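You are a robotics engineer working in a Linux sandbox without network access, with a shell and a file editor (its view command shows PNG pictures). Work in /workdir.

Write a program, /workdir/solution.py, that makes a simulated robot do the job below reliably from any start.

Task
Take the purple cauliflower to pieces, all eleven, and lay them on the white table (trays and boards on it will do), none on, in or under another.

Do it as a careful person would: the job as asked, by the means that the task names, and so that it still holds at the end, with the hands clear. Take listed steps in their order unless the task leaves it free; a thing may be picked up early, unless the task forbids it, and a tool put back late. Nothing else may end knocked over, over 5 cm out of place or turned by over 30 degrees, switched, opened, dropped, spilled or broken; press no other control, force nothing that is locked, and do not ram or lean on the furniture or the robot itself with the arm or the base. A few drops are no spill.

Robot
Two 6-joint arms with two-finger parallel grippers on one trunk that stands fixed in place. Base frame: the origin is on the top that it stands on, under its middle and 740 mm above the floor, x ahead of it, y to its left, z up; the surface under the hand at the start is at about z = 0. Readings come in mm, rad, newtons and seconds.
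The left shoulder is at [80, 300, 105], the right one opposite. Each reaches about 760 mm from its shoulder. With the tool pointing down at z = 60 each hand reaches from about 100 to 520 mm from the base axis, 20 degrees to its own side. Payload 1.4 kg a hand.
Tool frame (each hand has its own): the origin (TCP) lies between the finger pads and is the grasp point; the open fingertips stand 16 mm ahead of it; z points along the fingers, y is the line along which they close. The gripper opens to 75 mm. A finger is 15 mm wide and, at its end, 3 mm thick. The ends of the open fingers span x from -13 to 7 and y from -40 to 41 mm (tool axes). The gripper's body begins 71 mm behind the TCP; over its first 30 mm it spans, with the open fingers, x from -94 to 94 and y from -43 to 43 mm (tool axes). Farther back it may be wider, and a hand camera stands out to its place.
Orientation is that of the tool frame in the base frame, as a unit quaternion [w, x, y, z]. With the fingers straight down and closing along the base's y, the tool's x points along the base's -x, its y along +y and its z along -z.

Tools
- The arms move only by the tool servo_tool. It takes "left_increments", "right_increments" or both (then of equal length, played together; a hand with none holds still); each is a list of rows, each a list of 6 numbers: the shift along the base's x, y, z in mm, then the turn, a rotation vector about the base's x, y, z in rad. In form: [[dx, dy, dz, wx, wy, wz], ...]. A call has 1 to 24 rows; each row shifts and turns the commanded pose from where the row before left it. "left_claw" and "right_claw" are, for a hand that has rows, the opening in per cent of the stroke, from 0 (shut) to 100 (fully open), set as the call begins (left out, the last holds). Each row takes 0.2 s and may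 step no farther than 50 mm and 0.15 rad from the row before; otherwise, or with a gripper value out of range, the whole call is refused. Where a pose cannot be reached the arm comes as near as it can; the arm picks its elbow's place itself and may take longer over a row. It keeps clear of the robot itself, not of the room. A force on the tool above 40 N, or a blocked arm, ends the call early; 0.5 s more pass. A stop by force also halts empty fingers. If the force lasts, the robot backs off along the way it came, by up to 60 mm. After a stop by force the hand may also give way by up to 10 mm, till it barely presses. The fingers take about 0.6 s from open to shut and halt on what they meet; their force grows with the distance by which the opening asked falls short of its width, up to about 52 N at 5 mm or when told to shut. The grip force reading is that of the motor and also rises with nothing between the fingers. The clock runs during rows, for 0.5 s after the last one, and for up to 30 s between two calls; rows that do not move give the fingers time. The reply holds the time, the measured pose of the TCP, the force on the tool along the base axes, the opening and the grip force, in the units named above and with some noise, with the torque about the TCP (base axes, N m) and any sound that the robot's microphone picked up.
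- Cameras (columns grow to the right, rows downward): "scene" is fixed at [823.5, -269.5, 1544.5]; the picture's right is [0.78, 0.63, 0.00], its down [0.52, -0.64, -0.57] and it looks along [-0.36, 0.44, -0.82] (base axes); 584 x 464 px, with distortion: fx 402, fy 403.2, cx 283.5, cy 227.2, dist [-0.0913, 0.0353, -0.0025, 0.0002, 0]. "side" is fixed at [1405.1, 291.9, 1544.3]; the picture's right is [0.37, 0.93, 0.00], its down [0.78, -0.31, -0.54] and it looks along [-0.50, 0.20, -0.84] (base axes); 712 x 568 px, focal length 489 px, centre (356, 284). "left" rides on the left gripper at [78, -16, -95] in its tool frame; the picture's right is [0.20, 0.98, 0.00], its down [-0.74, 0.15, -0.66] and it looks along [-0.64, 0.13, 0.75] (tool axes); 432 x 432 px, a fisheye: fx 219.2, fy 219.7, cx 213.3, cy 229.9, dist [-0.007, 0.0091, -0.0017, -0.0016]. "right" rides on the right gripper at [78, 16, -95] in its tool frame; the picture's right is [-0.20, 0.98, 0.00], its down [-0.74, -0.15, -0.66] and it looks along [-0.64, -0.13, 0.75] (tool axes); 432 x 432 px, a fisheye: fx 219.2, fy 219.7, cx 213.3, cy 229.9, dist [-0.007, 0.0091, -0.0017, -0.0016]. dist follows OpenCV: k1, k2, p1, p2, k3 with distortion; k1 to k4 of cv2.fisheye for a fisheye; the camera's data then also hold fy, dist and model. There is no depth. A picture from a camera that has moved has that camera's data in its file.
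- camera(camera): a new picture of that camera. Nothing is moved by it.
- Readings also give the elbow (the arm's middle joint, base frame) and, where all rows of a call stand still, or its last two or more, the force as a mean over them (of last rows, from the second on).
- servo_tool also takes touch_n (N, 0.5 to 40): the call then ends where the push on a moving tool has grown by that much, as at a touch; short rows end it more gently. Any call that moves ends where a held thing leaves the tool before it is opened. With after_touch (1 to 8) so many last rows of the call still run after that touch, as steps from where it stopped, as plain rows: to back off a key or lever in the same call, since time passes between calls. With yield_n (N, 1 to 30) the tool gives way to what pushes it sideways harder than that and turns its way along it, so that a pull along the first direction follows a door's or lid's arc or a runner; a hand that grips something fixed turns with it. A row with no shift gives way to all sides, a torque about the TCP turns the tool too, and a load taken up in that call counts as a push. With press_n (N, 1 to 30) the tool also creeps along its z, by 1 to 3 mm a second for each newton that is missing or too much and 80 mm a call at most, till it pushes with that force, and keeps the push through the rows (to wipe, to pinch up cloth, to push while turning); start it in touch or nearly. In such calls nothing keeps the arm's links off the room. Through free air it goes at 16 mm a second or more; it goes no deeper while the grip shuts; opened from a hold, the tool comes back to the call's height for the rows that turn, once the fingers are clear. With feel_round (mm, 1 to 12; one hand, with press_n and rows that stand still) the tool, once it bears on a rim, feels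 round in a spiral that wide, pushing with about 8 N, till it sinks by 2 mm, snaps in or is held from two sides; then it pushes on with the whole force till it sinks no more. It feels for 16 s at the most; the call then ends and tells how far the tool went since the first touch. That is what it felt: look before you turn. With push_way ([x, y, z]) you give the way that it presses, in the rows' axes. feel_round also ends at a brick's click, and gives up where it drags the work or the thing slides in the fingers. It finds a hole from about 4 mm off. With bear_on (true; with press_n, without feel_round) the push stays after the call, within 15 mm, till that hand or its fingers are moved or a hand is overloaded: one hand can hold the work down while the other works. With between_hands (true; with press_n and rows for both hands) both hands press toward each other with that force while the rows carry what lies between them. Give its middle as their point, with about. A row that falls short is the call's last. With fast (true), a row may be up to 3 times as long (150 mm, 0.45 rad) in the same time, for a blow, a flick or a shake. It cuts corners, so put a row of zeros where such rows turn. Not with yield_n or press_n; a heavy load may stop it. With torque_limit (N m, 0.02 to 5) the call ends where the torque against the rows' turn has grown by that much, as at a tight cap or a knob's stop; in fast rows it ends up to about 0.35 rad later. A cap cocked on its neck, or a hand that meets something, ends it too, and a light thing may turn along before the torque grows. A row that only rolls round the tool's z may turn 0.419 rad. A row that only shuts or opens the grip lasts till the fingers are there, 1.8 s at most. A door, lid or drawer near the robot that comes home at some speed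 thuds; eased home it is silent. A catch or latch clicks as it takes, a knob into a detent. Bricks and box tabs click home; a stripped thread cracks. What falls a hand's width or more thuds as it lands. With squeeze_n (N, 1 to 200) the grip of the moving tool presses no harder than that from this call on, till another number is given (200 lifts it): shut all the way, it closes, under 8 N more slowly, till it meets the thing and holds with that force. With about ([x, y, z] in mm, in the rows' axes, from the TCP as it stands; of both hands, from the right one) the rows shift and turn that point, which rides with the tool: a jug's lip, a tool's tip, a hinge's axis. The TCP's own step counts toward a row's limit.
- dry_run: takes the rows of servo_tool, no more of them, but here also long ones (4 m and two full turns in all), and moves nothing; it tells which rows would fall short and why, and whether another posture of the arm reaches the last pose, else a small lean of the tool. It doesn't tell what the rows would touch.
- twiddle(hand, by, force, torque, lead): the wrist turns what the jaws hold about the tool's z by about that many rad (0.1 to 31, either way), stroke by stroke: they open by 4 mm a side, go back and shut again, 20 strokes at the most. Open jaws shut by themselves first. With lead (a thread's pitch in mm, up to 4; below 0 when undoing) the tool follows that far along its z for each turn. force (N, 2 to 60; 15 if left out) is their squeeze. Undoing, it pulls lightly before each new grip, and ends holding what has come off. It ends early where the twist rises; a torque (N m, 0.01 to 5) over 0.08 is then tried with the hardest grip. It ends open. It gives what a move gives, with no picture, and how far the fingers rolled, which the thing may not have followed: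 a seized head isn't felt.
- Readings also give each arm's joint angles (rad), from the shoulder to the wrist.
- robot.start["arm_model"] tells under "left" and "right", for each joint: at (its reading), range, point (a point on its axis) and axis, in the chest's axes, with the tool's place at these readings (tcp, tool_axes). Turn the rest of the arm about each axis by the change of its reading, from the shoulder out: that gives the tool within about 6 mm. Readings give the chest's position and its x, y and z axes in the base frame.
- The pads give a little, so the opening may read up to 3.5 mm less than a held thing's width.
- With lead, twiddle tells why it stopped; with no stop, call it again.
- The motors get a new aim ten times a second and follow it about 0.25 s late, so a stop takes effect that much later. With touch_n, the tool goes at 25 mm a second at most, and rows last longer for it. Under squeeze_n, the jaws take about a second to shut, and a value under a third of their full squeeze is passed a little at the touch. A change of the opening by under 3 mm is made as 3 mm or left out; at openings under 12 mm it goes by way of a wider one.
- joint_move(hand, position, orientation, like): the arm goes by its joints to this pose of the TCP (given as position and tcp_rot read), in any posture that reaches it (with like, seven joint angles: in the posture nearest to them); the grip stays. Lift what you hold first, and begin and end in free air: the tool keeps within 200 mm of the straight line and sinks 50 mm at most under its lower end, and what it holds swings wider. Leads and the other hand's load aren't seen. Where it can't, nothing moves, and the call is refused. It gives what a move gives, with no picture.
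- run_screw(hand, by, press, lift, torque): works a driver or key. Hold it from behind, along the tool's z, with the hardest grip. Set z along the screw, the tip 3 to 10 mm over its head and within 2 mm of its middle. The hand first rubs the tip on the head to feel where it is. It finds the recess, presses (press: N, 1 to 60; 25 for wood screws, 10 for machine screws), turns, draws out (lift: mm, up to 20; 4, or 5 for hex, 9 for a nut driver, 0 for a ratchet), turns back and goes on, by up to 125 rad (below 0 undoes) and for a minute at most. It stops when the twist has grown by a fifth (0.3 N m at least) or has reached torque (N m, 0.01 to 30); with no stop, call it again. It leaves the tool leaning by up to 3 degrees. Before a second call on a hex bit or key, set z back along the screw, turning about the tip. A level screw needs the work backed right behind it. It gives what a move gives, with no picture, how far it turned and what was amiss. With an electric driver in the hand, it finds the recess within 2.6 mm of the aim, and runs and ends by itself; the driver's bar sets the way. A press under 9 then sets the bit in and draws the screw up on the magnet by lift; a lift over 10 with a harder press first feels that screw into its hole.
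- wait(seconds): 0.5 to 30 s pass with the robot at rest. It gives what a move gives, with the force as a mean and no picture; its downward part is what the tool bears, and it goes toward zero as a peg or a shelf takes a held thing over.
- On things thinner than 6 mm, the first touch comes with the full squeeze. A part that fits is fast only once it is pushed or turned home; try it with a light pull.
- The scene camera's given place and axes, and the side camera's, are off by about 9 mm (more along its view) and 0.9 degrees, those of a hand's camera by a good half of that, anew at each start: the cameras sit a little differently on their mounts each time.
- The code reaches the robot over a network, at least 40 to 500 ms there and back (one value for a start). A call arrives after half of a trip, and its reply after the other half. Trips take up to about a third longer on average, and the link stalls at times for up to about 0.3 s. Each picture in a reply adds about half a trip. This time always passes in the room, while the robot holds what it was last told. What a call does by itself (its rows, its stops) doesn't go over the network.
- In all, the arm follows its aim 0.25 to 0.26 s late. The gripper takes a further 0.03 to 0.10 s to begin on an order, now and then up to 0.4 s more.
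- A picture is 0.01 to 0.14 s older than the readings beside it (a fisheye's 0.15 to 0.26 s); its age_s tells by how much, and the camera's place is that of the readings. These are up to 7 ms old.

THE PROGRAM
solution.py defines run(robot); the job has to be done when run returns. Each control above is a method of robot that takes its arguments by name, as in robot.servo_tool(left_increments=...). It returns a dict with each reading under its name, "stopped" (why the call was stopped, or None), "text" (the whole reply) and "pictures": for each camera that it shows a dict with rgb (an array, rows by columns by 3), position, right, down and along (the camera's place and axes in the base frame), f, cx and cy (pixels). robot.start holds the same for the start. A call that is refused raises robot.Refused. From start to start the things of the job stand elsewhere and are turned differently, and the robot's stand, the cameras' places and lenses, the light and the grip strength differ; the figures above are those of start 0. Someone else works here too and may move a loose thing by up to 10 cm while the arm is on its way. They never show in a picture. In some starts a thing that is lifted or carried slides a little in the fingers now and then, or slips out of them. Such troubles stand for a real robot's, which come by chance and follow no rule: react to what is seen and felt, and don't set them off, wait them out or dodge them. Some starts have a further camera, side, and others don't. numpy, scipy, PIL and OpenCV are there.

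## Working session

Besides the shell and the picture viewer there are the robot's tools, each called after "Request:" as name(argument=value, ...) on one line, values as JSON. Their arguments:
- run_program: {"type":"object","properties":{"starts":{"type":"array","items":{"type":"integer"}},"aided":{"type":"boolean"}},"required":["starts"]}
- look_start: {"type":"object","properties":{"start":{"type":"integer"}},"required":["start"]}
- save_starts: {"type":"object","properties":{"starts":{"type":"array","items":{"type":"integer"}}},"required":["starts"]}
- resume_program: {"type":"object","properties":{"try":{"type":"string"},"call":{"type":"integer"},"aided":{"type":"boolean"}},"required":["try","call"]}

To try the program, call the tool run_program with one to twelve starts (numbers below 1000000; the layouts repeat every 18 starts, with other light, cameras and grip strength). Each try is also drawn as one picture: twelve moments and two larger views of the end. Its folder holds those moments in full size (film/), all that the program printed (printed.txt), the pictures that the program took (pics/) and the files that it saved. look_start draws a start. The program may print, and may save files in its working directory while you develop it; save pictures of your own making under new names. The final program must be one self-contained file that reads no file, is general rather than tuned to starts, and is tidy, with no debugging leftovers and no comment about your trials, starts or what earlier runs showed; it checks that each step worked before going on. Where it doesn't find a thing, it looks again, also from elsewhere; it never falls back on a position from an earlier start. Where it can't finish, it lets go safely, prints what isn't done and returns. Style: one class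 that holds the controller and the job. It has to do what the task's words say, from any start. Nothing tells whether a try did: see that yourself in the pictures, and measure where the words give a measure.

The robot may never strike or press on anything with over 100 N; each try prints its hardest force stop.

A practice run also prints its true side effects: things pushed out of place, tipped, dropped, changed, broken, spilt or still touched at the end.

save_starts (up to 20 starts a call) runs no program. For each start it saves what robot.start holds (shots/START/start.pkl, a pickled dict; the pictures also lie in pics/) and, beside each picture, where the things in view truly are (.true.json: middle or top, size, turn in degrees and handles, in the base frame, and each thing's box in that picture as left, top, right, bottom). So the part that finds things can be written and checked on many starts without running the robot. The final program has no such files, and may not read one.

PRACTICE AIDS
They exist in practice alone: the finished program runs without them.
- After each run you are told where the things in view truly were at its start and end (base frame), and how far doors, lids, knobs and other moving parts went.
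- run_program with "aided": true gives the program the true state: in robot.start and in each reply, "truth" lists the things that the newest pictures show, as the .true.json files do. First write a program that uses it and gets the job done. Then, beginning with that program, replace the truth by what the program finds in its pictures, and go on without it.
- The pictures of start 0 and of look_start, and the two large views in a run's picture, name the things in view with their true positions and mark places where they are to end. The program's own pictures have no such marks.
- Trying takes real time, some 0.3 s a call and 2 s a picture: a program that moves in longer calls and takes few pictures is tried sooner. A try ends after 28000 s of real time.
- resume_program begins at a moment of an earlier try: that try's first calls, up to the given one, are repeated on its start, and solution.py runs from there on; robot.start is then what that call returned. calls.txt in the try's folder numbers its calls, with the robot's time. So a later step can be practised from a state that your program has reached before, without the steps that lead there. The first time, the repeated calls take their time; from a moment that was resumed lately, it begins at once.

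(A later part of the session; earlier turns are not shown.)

```bash
cd /workdir; ls; ls dev; wc -l dev/*.py; cat dev/kin.py; cat dev/lib.py
```

```text
dev
pics
runs
shots
solution.py
start0
tmp
an1.py
an2.py
an3.py
an4.py
an5.py
an6.py
base.py
build.sh
cells.pkl
dome.pkl
e1.py
e10.py
e11.py
e12.py
e13.py
e14.py
e15.py
e16.py
e17.py
e18.py
e19.py
e2.py
e20.py
e21.py
e22.py
e23.py
e24.py
e25.py
e26.py
e27.py
e3.py
e4.py
e5.py
e6.py
e7.py
e8.py
e9.py
fake.py
geo.py
kin.py
lastpics.sh
lib.py
lib2.py
model.py
mont.py
pr.sh
s12_J.pkl
s2_A.pkl
s2_A2.pkl
s2_B.pkl
s2_hold.pkl
s2_noB.pkl
s2_over.pkl
s2_over2.pkl
s2_pop.pkl
s2_pry.pkl
s_B.pkl
s_B2.pkl
s_B8.pkl
s_D.pkl
s_hold.pkl
s_hold7.pkl
st1.py
st2.py
st3.py
st4.py
stereo.pkl
t1.py
t2.py
views4.pkl
views_all.pkl
vis.py
   22 dev/an1.py
   31 dev/an2.py
   16 dev/an3.py
   18 dev/an4.py
   14 dev/an5.py
   18 dev/an6.py
    5 dev/base.py
   18 dev/e1.py
   13 dev/e10.py
   27 dev/e11.py
   24 dev/e12.py
   14 dev/e13.py
   59 dev/e14.py
   28 dev/e15.py
   18 dev/e16.py
   10 dev/e17.py
   25 dev/e18.py
   14 dev/e19.py
   37 dev/e2.py
   22 dev/e20.py
   17 dev/e21.py
   10 dev/e22.py
   19 dev/e23.py
   21 dev/e24.py
   21 dev/e25.py
   23 dev/e26.py
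   13 dev/e27.py
   23 dev/e3.py
   28 dev/e4.py
   15 dev/e5.py
   12 dev/e6.py
   13 dev/e7.py
   12 dev/e8.py
   20 dev/e9.py
    5 dev/fake.py
   11 dev/geo.py
   40 dev/kin.py
   63 dev/lib.py
  103 dev/lib2.py
   20 dev/model.py
   15 dev/mont.py
   32 dev/st1.py
   20 dev/st2.py
   73 dev/st3.py
   28 dev/st4.py
   13 dev/t1.py
    5 dev/t2.py
   96 dev/vis.py
 1204 total
import numpy as np
from scipy.spatial.transform import Rotation as Rot
def rv(v): return Rot.from_rotvec(v).as_matrix()
def q2R(q): return Rot.from_quat([q[1],q[2],q[3],q[0]]).as_matrix()
def R2q(R):
    q=Rot.from_matrix(R).as_quat(); return [float(q[3]),float(q[0]),float(q[1]),float(q[2])]
def rlog(R): return Rot.from_matrix(R).as_rotvec()
def unit(v):
    v=np.asarray(v,float); return v/np.linalg.norm(v)
def skew(a): return np.array([[0,-a[2],a[1]],[a[2],0,-a[0]],[-a[1],a[0],0]])
J=[0,1,3,4,5,6]
class Arm:
    def __init__(s,m,chest):
        s.at=np.array(m['at'])[J]; s.rng=np.array(m['range'])[J]
        s.pt=np.array(m['point'])[J]+chest; s.ax=np.array([unit(m['axis'][j]) for j in J])
        s.tcp=np.array(m['tcp'])+chest; s.R0=np.array(m['tool_axes']).T
        u,_,v=np.linalg.svd(s.R0); s.R0=u@v
        s.K=[skew(a) for a in s.ax]; s.K2=[k@k for k in s.K]
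    def fk(s,q,full=False):
        R=np.eye(3);t=np.zeros(3);P=[];A=[]
        for i in range(6):
            P.append(R@s.pt[i]+t);A.append(R@s.ax[i])
            d=q[i]-s.at[i]
            r=np.eye(3)+np.sin(d)*s.K[i]+(1-np.cos(d))*s.K2[i]
            t=t+R@(s.pt[i]-r@s.pt[i]);R=R@r
        p=R@s.tcp+t;Rt=R@s.R0
        return (p,Rt,np.array(P),np.array(A)) if full else (p,Rt)
    def ik(s,p,R,q0,it=60):
        q=np.array(q0,float)
        for _ in range(it):
            pp,RR,P,A=s.fk(q,True)
            e=np.r_[p-pp,200*rlog(R@RR.T)]
            if np.linalg.norm(e)<0.05: break
            Jm=np.vstack([np.cross(A,pp-P).T,200*A.T])
            dq=np.linalg.solve(Jm.T@Jm+25*np.eye(6),Jm.T@e)
            dq*=min(1,0.4/np.abs(dq).max())
            q=np.clip(q+dq,s.rng[:,0],s.rng[:,1])
        return q,np.linalg.norm(e)
def frame(z,y):
    z=unit(z);y=np.asarray(y,float);y=unit(y-z*(y@z));return np.column_stack([np.cross(y,z),y,z])
import pickle, time, os, sys
class Rig:
    def __init__(s,robot):
        s.r=robot; s.last=robot.start; s.log=[]
        st=robot.start
        s.arm={h:Arm(MODEL[h] if 'arm_model' not in st else st['arm_model'][h],np.array([0,0,105.])) for h in('left','right')}
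        s.cmd={h:s.pose(h) for h in s.arm}
    def pose(s,h): return np.array(s.last[h+'_position'],float),q2R(s.last[h+'_tcp_rot'])
    def q(s,h): return np.array(s.last[h+'_joint angles'])[J]
    def call(s,name,**kw):
        r=getattr(s.r,name)(**kw)
        if 'left_position' in r or 'right_position' in r:
            for h in('left','right'): r.setdefault(h+'_mean force',r[h+'_contact_force'])
            s.last={**s.last,**r}
        s.log.append((name,kw,{k:v for k,v in r.items()},{h:s.cmd[h] for h in s.cmd}))
        return r
    def rows(s,h,poses):
        out=[];p0,R0=s.cmd[h]
        for p,R in poses:
            out.append([float(x) for x in np.r_[p-p0,rlog(R@R0.T)]]);p0,R0=p,R
        return out
    def play(s,h,poses,**kw):
        out=[];p0,R0=s.cmd[h]
        for p,R in poses:
            w=rlog(R@R0.T);n=int(max(1,np.ceil(np.linalg.norm(p-p0)/48),np.ceil(np.linalg.norm(w)/0.145)))
            out+=[(p0+(p-p0)*k/n,rv(w*k/n)@R0) for k in range(1,n+1)];p0,R0=p,R
        poses=out
        for i in range(0,len(poses),24):
            ch=poses[i:i+24]
            rows=s.rows(h,ch); s.cmd[h]=ch[-1]
            r=s.call('servo_tool',**{h+'_increments':rows},**kw)
            if r['stopped']:
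                print('STOP',str(r['stopped'])[:70]); s.cmd[h]=s.pose(h); return r
        return r
    def line(s,h,p,R=None,step=30,turn=0.12,hold=0,**kw):
        p0,R0=s.cmd[h];R=R0 if R is None else R;p=np.array(p,float)
        w=rlog(R@R0.T);n=int(max(1,np.ceil(np.linalg.norm(p-p0)/step),np.ceil(np.linalg.norm(w)/turn)))
        return s.play(h,[(p0+(p-p0)*k/n,rv(w*k/n)@R0) for k in range(1,n+1)]+[(p,R)]*hold,**kw)
    def jgo(s,h,p,R,hold=2,**kw):
        a=s.arm[h];q0,_=a.ik(*s.cmd[h],s.q(h));q1,e=a.ik(np.array(p,float),R,q0)
        if e>1: q1,e=a.ik(np.array(p,float),R,a.at)
        if e>1: raise RuntimeError('unreachable %s %s %s'%(h,p,e))
        n=1
        while True:
            ps=[a.fk(q0+(q1-q0)*k/n) for k in range(n+1)]
            if all(np.linalg.norm(b[0]-c[0])<40 and np.linalg.norm(rlog(b[1]@c[1].T))<0.13 for b,c in zip(ps,ps[1:])):break
            n+=1
        return s.play(h,ps[1:]+[ps[-1]]*hold,**kw)
    def show(s,h,tag=''):
        p,R=s.pose(h);pc,Rc=s.cmd[h];L=s.last
        print(tag,h,'t',L['time'],'p',np.round(p,1),'err',np.round(p-pc,1),'rot err',np.round(np.degrees(rlog(R@Rc.T)),1),'F',L[h+'_contact_force'],'M',L[h+'_moment'],'gap',L[h+'_finger_gap'],'gf',L[h+'_gripper_force'])
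    def save(s,name='log.pkl'): pickle.dump(s.log,open(name,'wb'))
CAM={'left':(np.array([78,-16,-95.]),np.array([[0.2,0.98,0],[-0.74,0.15,-0.66],[-0.64,0.13,0.75]]).T),
     'right':(np.array([78,16,-95.]),np.array([[-0.2,0.98,0],[-0.74,-0.15,-0.66],[-0.64,-0.13,0.75]]).T)}
DOWN=np.diag([-1,1,-1.])
def truth_of(r,name): return [t for t in r['truth'] if t['name']==name] if isinstance(r['truth'],list) else [t for t in r['truth']['things'] if t['name']==name]
def campose(h,eye,at,up):
    """tool pose that puts the camera at eye looking at 'at' with picture-up near 'up'"""
    z=unit(np.array(at,float)-eye);d=-np.array(up,float);d=unit(d-z*(d@z));x=np.cross(d,z)
    Rc=np.column_stack([x,d,z]);t,C=CAM[h];u,_,v=np.linalg.svd(C);C=u@v
    R=Rc@C.T
    return np.array(eye,float)-R@t,R
def Zr(a): return rv([0,0,np.radians(a)])
```

```bash
cd /workdir; cat dev/vis.py; cat dev/lib2.py; cat dev/model.py; cat dev/geo.py; cat dev/build.sh dev/pr.sh dev/lastpics.sh; cat dev/base.py
```

```text
import cv2
from scipy.optimize import least_squares
from scipy import ndimage as ndi
class View:
    def __init__(s,pic):
        s.rgb=np.asarray(pic['rgb']); s.p=np.array(pic['position'],float)
        u,_,v=np.linalg.svd(np.column_stack([pic['right'],pic['down'],pic['along']])); s.R=u@v
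        s.f=np.array([pic['f'],pic.get('fy',pic['f'])]); s.c=np.array([pic['cx'],pic['cy']])
        s.model=pic.get('model'); s.d=np.array(pic.get('dist',np.zeros(5)),float)
    def pix(s,Pc):
        if s.model=='fisheye':
            r=np.hypot(Pc[...,0],Pc[...,1])+1e-9; t=np.arctan2(r,Pc[...,2]); t2=np.minimum(t*t,2.0); k=s.d
            return Pc[...,:2]*(t*(1+t2*(k[0]+t2*(k[1]+t2*(k[2]+t2*k[3]))))/r)[...,None]*s.f+s.c
        x=Pc[...,0]/Pc[...,2];y=Pc[...,1]/Pc[...,2];r2=x*x+y*y;k=s.d
        g=1+r2*(k[0]+r2*(k[1]+r2*k[4]))
        return np.stack([x*g+2*k[2]*x*y+k[3]*(r2+2*x*x),y*g+k[2]*(r2+2*y*y)+2*k[3]*x*y],-1)*s.f+s.c
    def proj(s,P,p=None,R=None):
        p=s.p if p is None else p;R=s.R if R is None else R
        return s.pix((np.asarray(P,float)-p)@R)
    def ray(s,uv):
        m=(np.asarray(uv,float)-s.c)/s.f
        if s.model=='fisheye':
            td=np.hypot(m[...,0],m[...,1])+1e-9;t=td.copy();k=s.d
            for _ in range(6):
                t2=np.minimum(t*t,2.0);t=td/(1+t2*(k[0]+t2*(k[1]+t2*(k[2]+t2*k[3]))))
            return np.concatenate([m*(np.sin(t)/td)[...,None],np.cos(t)[...,None]],-1)
        x=m.copy()
        for _ in range(6):
            h=np.concatenate([x,np.ones_like(x[...,:1])],-1);x=x+m-(s.pix(h)-s.c)/s.f
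        h=np.concatenate([x,np.ones_like(x[...,:1])],-1);return h/np.linalg.norm(h,axis=-1,keepdims=True)
def samp(img,uv):
    sh=uv.shape[:-1];m=uv.reshape(-1,2).astype(np.float32);out=[]
    for i in range(0,len(m),30000):
        k=m[i:i+30000];o=cv2.remap(img,k[None,:,0],k[None,:,1],cv2.INTER_LINEAR,borderMode=cv2.BORDER_CONSTANT,borderValue=0)[0];out.append(o)
    return np.concatenate(out).reshape(sh+img.shape[2:])
def yellowness(rgb):
    f=rgb.astype(np.float32);r,g,b=f[...,0],f[...,1],f[...,2]
    return (np.minimum(r,g*1.15)-b)/(np.maximum(r,g)+15)
def purpleness(rgb):
    f=rgb.astype(np.float32);r,g,b=f[...,0],f[...,1],f[...,2]
    return (np.minimum(r,b)-g)/(np.maximum(r,b)+15)
def board_outline(eye,bc,Rb,n=40):
    """silhouette edges of the board box seen from eye: points + outward dirs (world)"""
    e=Rb.T@(eye-bc);P=[];T=[];N=[]
    for ax,sg in((0,1),(0,-1),(1,1),(1,-1)):
        hw=(120,100);t=np.linspace(-0.93,0.93,n)*hw[1-ax]
        p=np.zeros((n,3));p[:,ax]=sg*hw[ax];p[:,1-ax]=t;p[:,2]=-6 if sg*e[ax]>hw[ax] else 6
        d=np.zeros(3);d[1-ax]=1;o=np.zeros(3);o[ax]=sg;o[2]=p[0,2]/6*0.01
        P.append(p);T.append(np.tile(d,(n,1)));N.append(np.tile(o,(n,1)))
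    return np.vstack(P)@Rb.T+bc,np.vstack(T)@Rb.T,np.vstack(N)@Rb.T
def fit_board(v,bc,Rb,p=None,R=None,ranges=(30,15,8,4,3)):
    p=v.p.copy() if p is None else p;R=v.R.copy() if R is None else R
    Y=yellowness(v.rgb);G=v.rgb.min(2).astype(np.float32)
    for rg in ranges:
        P,T,N=board_outline(p,bc,Rb)
        uv=v.proj(P,p,R);t=v.proj(P+T,p,R)-uv;t/=np.linalg.norm(t,axis=1,keepdims=True);n=np.c_[-t[:,1],t[:,0]]
        n*=np.sign(((uv-v.proj(bc,p,R))*n).sum(1))[:,None]
        s=np.arange(-rg-3,rg+3.01,0.5);S=uv[:,None]+n[:,None]*s[None,:,None]
        y=samp(Y,S);gr=samp(G,S)
        d=y[:,:-4]-y[:,4:];k=d.argmax(1);i=np.arange(len(k))
        lo=np.clip(k-4,0,len(s)-1);hi=np.clip(k+8,0,len(s)-1)
        ok=(d[i,k]>0.08)&(y[i,lo]>0.2)&(y[i,hi]<0.2)&(y[i,hi]>-0.12)&(gr[i,hi]>100)&(k>0)&(k<d.shape[1]-1)
        kk=np.clip(k,1,d.shape[1]-2);a,b,c=d[i,kk-1],d[i,kk],d[i,kk+1]
        off=s[kk+2]+0.5*np.clip(0.5*(a-c)/(a-2*b+c-1e-9),-1,1)
        tg=(uv+n*off[:,None])[ok];Po=P[ok];no=n[ok];p0,R0=p,R
        def res(x):
            pp=p0+x[:3];RR=rv(x[3:]/100)@R0
            return np.r_[((v.proj(Po,pp,RR)-tg)*no).sum(1),(pp-v.p)/15,rlog(RR@v.R.T)/0.1]
        r=least_squares(res,np.zeros(6),loss='soft_l1',f_scale=max(0.5,rg/8));p=p0+r.x[:3];R=rv(r.x[3:]/100)@R0
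    return p,R,np.median(np.abs(r.fun[:-6])) if ok.sum() else 9,ok.reshape(4,-1).sum(1)
def find_tips(v,h,gap=75.):
    """pixel of both fingertip apexes (against a light background)"""
    t,C=CAM[h];u,_,w=np.linalg.svd(C);C=u@w
    g=cv2.GaussianBlur(v.rgb.astype(np.float32).mean(2),(0,0),0.5);out=[]
    for sg in(-1,1):
        P=np.array([7,sg*(gap/2+1),16.]);uv=v.proj(P,t,C);base=v.proj(P+[0,sg*5,-30],t,C)
        d=unit(uv-base);n=np.array([-d[1],d[0]])
        a=np.arange(-45,30,0.25);b=np.arange(-32,32.1,0.25)
        S=samp(g,uv+a[:,None,None]*d+b[None,:,None]*n)
        bg=np.percentile(S[-120:],60);fg=np.percentile(S[:80],8)
        m=S<(bg+fg)/2
        lab,k=ndi.label(m);l=np.bincount(lab[:40].ravel(),minlength=k+1);l[0]=0;m=lab==l.argmax()
        top=np.where(m.any(1))[0].max()
        bg=np.median(S[min(top+8,len(a)-2):top+24,max(0,int(np.where(m[top])[0].mean())-20):int(np.where(m[top])[0].mean())+20])
        fg=np.percentile(S[max(0,top-60):top][m[max(0,top-60):top]],25)
        m=S<(bg+fg)/2
        lab,k=ndi.label(m);l=np.bincount(lab[max(0,top-60):top-20].ravel(),minlength=k+1);l[0]=0;m=lab==l.argmax()
        top=np.where(m.any(1))[0].max()
        c=np.where(m[top-6:top+1])[1].mean()
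        out.append(uv+a[top]*d+np.interp(c,np.arange(len(b)),b)*n)
    return np.array(out)
def mount(v,h,gap=75.,tip=(7,1.3,16)):
    t,C=CAM[h];u,_,w=np.linalg.svd(C);C=u@w
    uv=find_tips(v,h,gap);P=np.array([[tip[0],sg*(gap/2+tip[1]),tip[2]] for sg in(-1,1)])
    r=least_squares(lambda x:np.r_[(v.proj(P,t+x[:3],rv(np.radians(x[3:]))@C)-uv).ravel()/0.4,x[:3]/6,x[3:]/0.4],np.zeros(6))
    return t+r.x[:3],rv(np.radians(r.x[3:]))@C,r.x,np.abs(r.fun[:4]).max()*0.4
np.set_printoptions(suppress=True,precision=1,linewidth=200)
def H(p,R): T=np.eye(4);T[:3,:3]=R;T[:3,3]=p;return T
def PR(T): return T[:3,3].copy(),T[:3,:3].copy()
inv=np.linalg.inv
class Dev(Rig):
    def __init__(s,robot,state=None):
        if state: 
            S=pickle.load(open(state,'rb')); robot.start.setdefault('arm_model',S['model'])
        Rig.__init__(s,robot); s.model=robot.start['arm_model']
        if state:
            s.mnt,s.D,s.board,s.M=S['mnt'],S['D'],S['board'],S['M']; s.cmd=S['cmd']; return
        s.mnt={h:H(*mount(View(robot.start['pictures'][h]),h)[:2]) for h in s.arm}
        s.D={h:np.eye(4) for h in s.arm}
        b=truth_of(robot.start,'yellow parts board')[0];s.board=(np.array(b['centre']),Zr(b['yaw']+180))
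        s.M=H(s.board[0]+[0,0,6],s.board[1])@H([-20.6,37.4,0],np.eye(3))
    def keep(s,name):
        pickle.dump(dict(mnt=s.mnt,D=s.D,board=s.board,M=s.M,cmd=s.cmd,model=s.model),open(name,'wb'));print('KEEP',name,'after call',len(s.log))
    def true(s,h): return s.D[h]@H(*s.pose(h))
    def look(s,h):
        r=s.call('camera',camera=h);v=View(r['pictures'][h]);p,R=PR(s.true(h)@s.mnt[h]);v.p,v.R=p,R
        p,R,e,n=fit_board(v,*s.board)
        if e<0.3 and (n>5).sum()>=3: s.D[h]=H(p,R)@inv(s.mnt[h])@inv(H(*s.pose(h)))
        else: print('  board fit poor',e,n)
        return r
    def want(s,h,T): return PR(inv(s.D[h])@T)
    def tgo(s,h,T,**kw): return s.jgo(h,*s.want(h,T),**kw)
    def tline(s,h,T,**kw): return s.line(h,*s.want(h,T),**kw)
    def settle(s,h,T,tol=1.0,n=4,**kw):
        for i in range(n):
            p,R=s.want(h,T);pm,Rm=s.pose(h);e=p-pm;w=rlog(R@Rm.T)
            if np.linalg.norm(e)<tol and np.linalg.norm(w)<0.015: break
            pc,Rc=s.cmd[h];s.play(h,[(pc+e*0.9,rv(w*0.9)@Rc)]*2,**kw)
    def shift(s,h,T0,T1,n,hold=0,**kw):
        """move the command by the rigid motion that takes T0 to T1 (true frame)"""
        p0,R0=s.want(h,T0);p1,R1=s.want(h,T1);pc,Rc=s.cmd[h];w=rlog(R1@R0.T)
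        ps=[(pc+(p1-p0)*k/n,rv(w*k/n)@Rc) for k in range(1,n+1)]
        return s.play(h,ps+ps[-1:]*hold,**kw)
    def claw(s,h,mm,n=4,**kw): return s.play(h,[s.cmd[h]]*n,**{h+'_claw':float(mm/0.75)},**kw)
    def inM(s,h,tag=''):
        p,R=PR(inv(s.M)@s.true(h));L=s.last;Rm=s.M[:3,:3]
        print(tag,h,'t',L['time'],'inM',p,'z',np.round(R[:,2],2).tolist(),'y',np.round(R[:,1],2).tolist(),'F',Rm.T@L.get(h+'_mean force',L[h+'_contact_force']),'M',np.round(Rm.T@L[h+'_moment'],2).tolist(),'gap',L[h+'_finger_gap'],'gf',L[h+'_gripper_force'])
    def things(s,r=None):
        r=r or s.last;o=[]
        for t in r['truth']:
            if 'purple' in t['name']: o.append((inv(s.M)@np.r_[t['centre'],1])[:3].round().astype(int).tolist()+[round(t['yaw']),t.get('tilt')])
        print('   ',o)
def sounds(r): return [l for l in r['text'].split('\n') if not l.startswith(('left','right','chest','time'))]
def back(T,d): return T@H([0,0,-d],np.eye(3))
def about(pt,w): return H(pt,np.eye(3))@H([0,0,0],rv(w))@H(-np.array(pt,float),np.eye(3))
def Mtruth(r):
    c=truth_of(r,'purple cauliflower')[0];return H(c['centre'],Zr(c['yaw']))@H([0,19.5,-19.5],np.eye(3))
def approach(g,h,G,claw,d0=45,steps=3):
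    g.tgo(h,back(G,d0),**{h+'_claw':claw/0.75});g.look(h);g.settle(h,back(G,d0),n=2)
    g.shift(h,back(G,d0),back(G,12),5,hold=2);g.look(h);g.settle(h,back(G,12));g.inM(h,'above')
    for k in range(steps):
        g.shift(h,back(G,4),G,1,hold=2);g.inM(h,'down')
def brief(g,tag,r,hs=('left','right')):
    o=[tag]
    for h in hs:
        p,R=PR(inv(g.M)@g.true(h));L=g.last;Rm=g.M[:3,:3].T
        o.append('%s p%s F%s M%s g%.1f/%.0f'%(h[0],p.round(1),(Rm@L.get(h+'_mean force',L[h+'_contact_force'])).round(0),np.round(Rm@L[h+'_moment'],2).tolist(),L[h+'_finger_gap'],L[h+'_gripper_force']))
    print(' | '.join(o),' '.join(sounds(r)))
def moved(g,r=None):
    r=r or g.last;o=[]
    c=truth_of(r,'purple cauliflower')
    fl=truth_of(r,'purple floret')
    ref=c[0] if c else fl[0]
    odd=[(np.round((inv(g.M)@np.r_[t['centre'],1])[:3]).astype(int).tolist(),t['yaw'],t['tilt']) for t in fl if abs(t['yaw']-ref['yaw'])>1.5 or abs(t['tilt']-ref['tilt'])>1.5]
    print('   core' if c else '   fl0',(inv(g.M)@np.r_[ref['centre'],1])[:3].round(),ref['yaw'],ref['tilt'],len(fl),'odd:',odd);return
    NOM=dict(A=(62,-19,18),B=(51,-21,43),C=(50,-44,21),D=(25,-20,59),E=(28.5,-44,44),F=(24.5,-59,20),G=(-2,-27,55),H=(-1,-54,26),I=(-19.5,-23,43),J=(-19,-42,23))
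    c=truth_of(r,'purple cauliflower')[0];k=[]
    for t in truth_of(r,'purple floret'):
        p=(inv(M)@np.r_[t['centre'],1])[:3];n=min(NOM,key=lambda n:np.linalg.norm(p-NOM[n]))
        if np.linalg.norm(p-NOM[n])>3 or abs(t['yaw']-c['yaw'])>2.5 or abs(t['tilt']-c['tilt'])>2.5: o.append((n,p.round().tolist(),t['yaw'],t['tilt']))
        else: k.append(n)
    print('   core',(inv(g.M)@np.r_[c['centre'],1])[:3].round(),c['yaw'],c['tilt'],''.join(k),o)
def both(g,moves,n=2,hold=2,**kw):
    """moves: {hand: (dp, dw)} in base axes, added to the command"""
    a={}
    for h,(dp,dw) in moves.items():
        a[h+'_increments']=[[float(x) for x in np.r_[dp,dw]/n]]*n+[[0.]*6]*hold
        g.cmd[h]=(g.cmd[h][0]+dp,rv(dw)@g.cmd[h][1])
    return g.call('servo_tool',**a,**kw)
Z3=np.zeros(3)
def short(g,tag,r,h,o):
    L=g.last;T=g.true(h);Rt=T[:3,:3].T
    print(tag,'p',(inv(g.M)@T)[:3,3].round().astype(int),'Ft',(Rt@L[h+'_mean force']).round().astype(int),'Mt',np.round(Rt@L[h+'_moment'],2).tolist(),'g%.1f/%.0f'%(L[h+'_finger_gap'],L[h+'_gripper_force']),'| F %.0f M %.2f g%.1f'%(np.linalg.norm(L[o+'_mean force']),np.linalg.norm(L[o+'_moment']),L[o+'_finger_gap']),' '.join(sounds(r))[:60])
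def twist(g,h,o,axis,step,n,pivot=None):
    R0=g.pose(h)[1];u=R0@unit(axis)
    for k in range(n):
        dp=Z3 if pivot is None else (np.eye(3)-rv(u*step))@(g.pose(h)[1]@pivot)
        r=both(g,{h:(dp,u*step)});short(g,'tw %3.0f'%np.degrees(rlog(g.pose(h)[1]@R0.T)@u),r,h,o)
        if r['stopped'] or r[h+'_finger_gap']<8 or 'pop' in r['text']: break
    return 'pop' in r['text']
def tipG(M,tip,z,y):
    R=frame(z,y);return M@H(np.array(tip,float)-R@[2,0,16],R)
def enter(g,h,G,mm,fmax=4):
    g.tgo(h,back(G,45),**{h+'_claw':mm/0.75});g.look(h);g.settle(h,back(G,45),n=2)
    g.shift(h,back(G,45),back(G,16),5,hold=2);g.look(h);g.settle(h,back(G,16))
    for k in range(8):
        r=g.shift(h,back(G,3),G,1,hold=2)
        if -G[:3,2]@r[h+'_mean force']>fmax: break
    short(g,'entered',r,h,'left' if h=='right' else 'right')
C0=np.array([10,0,0.])
def sph(th,ph,r=1.,c=0):
    th,ph=np.radians([th,ph]);return c*C0+r*np.array([np.cos(th),-np.sin(th)*np.cos(ph),np.sin(th)*np.sin(ph)])
JN=dict(ABC=(37.5,45),BCE=(55.5,44.1),BDE=(65.2,60.6),CEF=(64.9,28.8),DEG=(85.9,59.1),EFH=(84.5,32.5),EGH=(95.1,46.5),GHIJ=(111.6,45.8),AB=(31,90),BD=(61.3,90),DG=(95.2,90),GI=(112.2,90),AC=(30.7,0),CF=(63.4,0),FH=(95.2,0),HJ=(114.5,0),IJ=(140,46.6))
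WALLS=dict(AB=('AB','ABC'),AC=('AC','ABC'),BC=('ABC','BCE'),BE=('BCE','BDE'),CE=('BCE','CEF'),BD=('BD','BDE'),CF=('CF','CEF'),DE=('BDE','DEG'),EF=('CEF','EFH'),DG=('DG','DEG'),FH=('FH','EFH'),EG=('DEG','EGH'),EH=('EFH','EGH'),GH=('EGH','GHIJ'),GI=('GI','GHIJ'),HJ=('HJ','GHIJ'),IJ=('GHIJ','IJ'))
AX={k:unit(v) for k,v in dict(A=[0.94,-0.25,0.25],B=[0.67,-0.28,0.68],C=[0.67,-0.69,0.27],D=[0.22,-0.25,0.94],E=[0.26,-0.68,0.69],F=[0.22,-0.94,0.25],G=[-0.21,-0.38,0.9],H=[-0.21,-0.9,0.39],I=[-0.57,-0.32,0.76],J=[-0.58,-0.74,0.33]).items()}
def wall(w,t=0.5):
    k=w if w in WALLS else w[::-1];a,b=[sph(*JN[j]) for j in WALLS[k]];n=unit(np.cross(a,b));n*=np.sign(n@AX[w[1]])
    return unit(a*(1-t)+b*t),n
CEN={(46,38,35):('A',(62,-19,17.5)),(48,42,50):('B',(51,-21,43)),(48,50,42):('C',(50,-44,21)),(45,40,56):('D',(25,-20,59)),(47,52,52):('E',(28.5,-44,44)),(42,56,40):('F',(25,-59,20)),(33,53,57):('G',(-2,-26.5,55.5)),(33,54,52):('H',(-1.5,-54,26)),(31,44,49):('I',(-19.5,-22,42.5)),(31,50,45):('J',(-19,-42,22.5)),(92,39,39):('K',(0,-19.5,19.5))}
def parts(r):
    o={}
    for t in r['truth']:
        if 'purple' in t['name']:
            k=min(CEN,key=lambda k:np.abs(np.array(k)-t['size']).sum());o[CEN[k][0]]=(np.array(CEN[k][1]),np.array(t['centre']),t)
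    return o
def Mfull(r,gone=''):
    p=[v for k,v in parts(r).items() if k not in gone];A=np.array([v[0] for v in p]);B=np.array([v[1] for v in p])
    R=Rot.align_vectors(B-B.mean(0),A-A.mean(0))[0].as_matrix();return H(B.mean(0)-R@A.mean(0),R)
def Ry(a): return rv([0,np.radians(a),0])
def hand_points(gap,h):
    poly=np.array([(7,16),(-3,16),(-21,-4),(-40,-25),(-60,-38),(-95,-54),(-95,-68),(-45,-64),(11,-60),(11,-32),(11,-5),(-10,-25),(-30,-45)],float)
    th=np.interp(-poly[:,1],[-16,8,42,70],[3,5,28,15]);P=[]
    for s in(-1,1):
        P+=[np.c_[poly[:,0],np.full(len(poly),s*gap/2),poly[:,1]],np.c_[poly[:,0],s*(gap/2+th),poly[:,1]]]
    P.append(np.array([(x,y,z) for x in(-75,-32,10) for y in(-50,0,50) for z in(-82,-65)],float))
    a=np.linspace(0,2*np.pi,8,endpoint=False)
    for z in(-100,-135,-170,-205): P.append(np.c_[-44.5+36*np.cos(a),36*np.sin(a),np.full(8,z)])
    cy=CAM[h][0][1]
    P.append(np.array([(10,0,-110),(35,cy/3,-108),(58,cy*0.7,-105)]+[(80+x,cy+y,-100+z) for x in(-13,13) for y in(-13,13) for z in(-13,13)],float))
    return np.vstack(P)
#!/bin/bash
cd /workdir/dev; cat kin.py lib.py vis.py lib2.py "$@" > ../solution.py
#!/bin/bash
d=$(ls -d /workdir/runs/* | sort | tail -1); [ -n "$1" ] && d=$(ls -d /workdir/runs/$1*); echo $d; grep -v '^$' $d/printed.txt | cut -c1-${2:-230}
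#!/bin/bash
cd /workdir; d=$(ls -d runs/* | tail -1); python3 -c "
import sys,glob;sys.path.insert(0,'dev')
from mont import mont
mont(sorted(glob.glob('$d/pics/*t.png'))[-${1:-4}:],'tmp/m.png',${2:-4},${3:-1.4},(90,20,370,320))"
import os
for _f in('kin.py','lib.py','vis.py','lib2.py','geo.py'): exec(open('/workdir/dev/'+_f).read())
exec(open('/workdir/dev/fake.py').read())
import sys;sys.path.insert(0,'/workdir/dev')
from mont import mont
```

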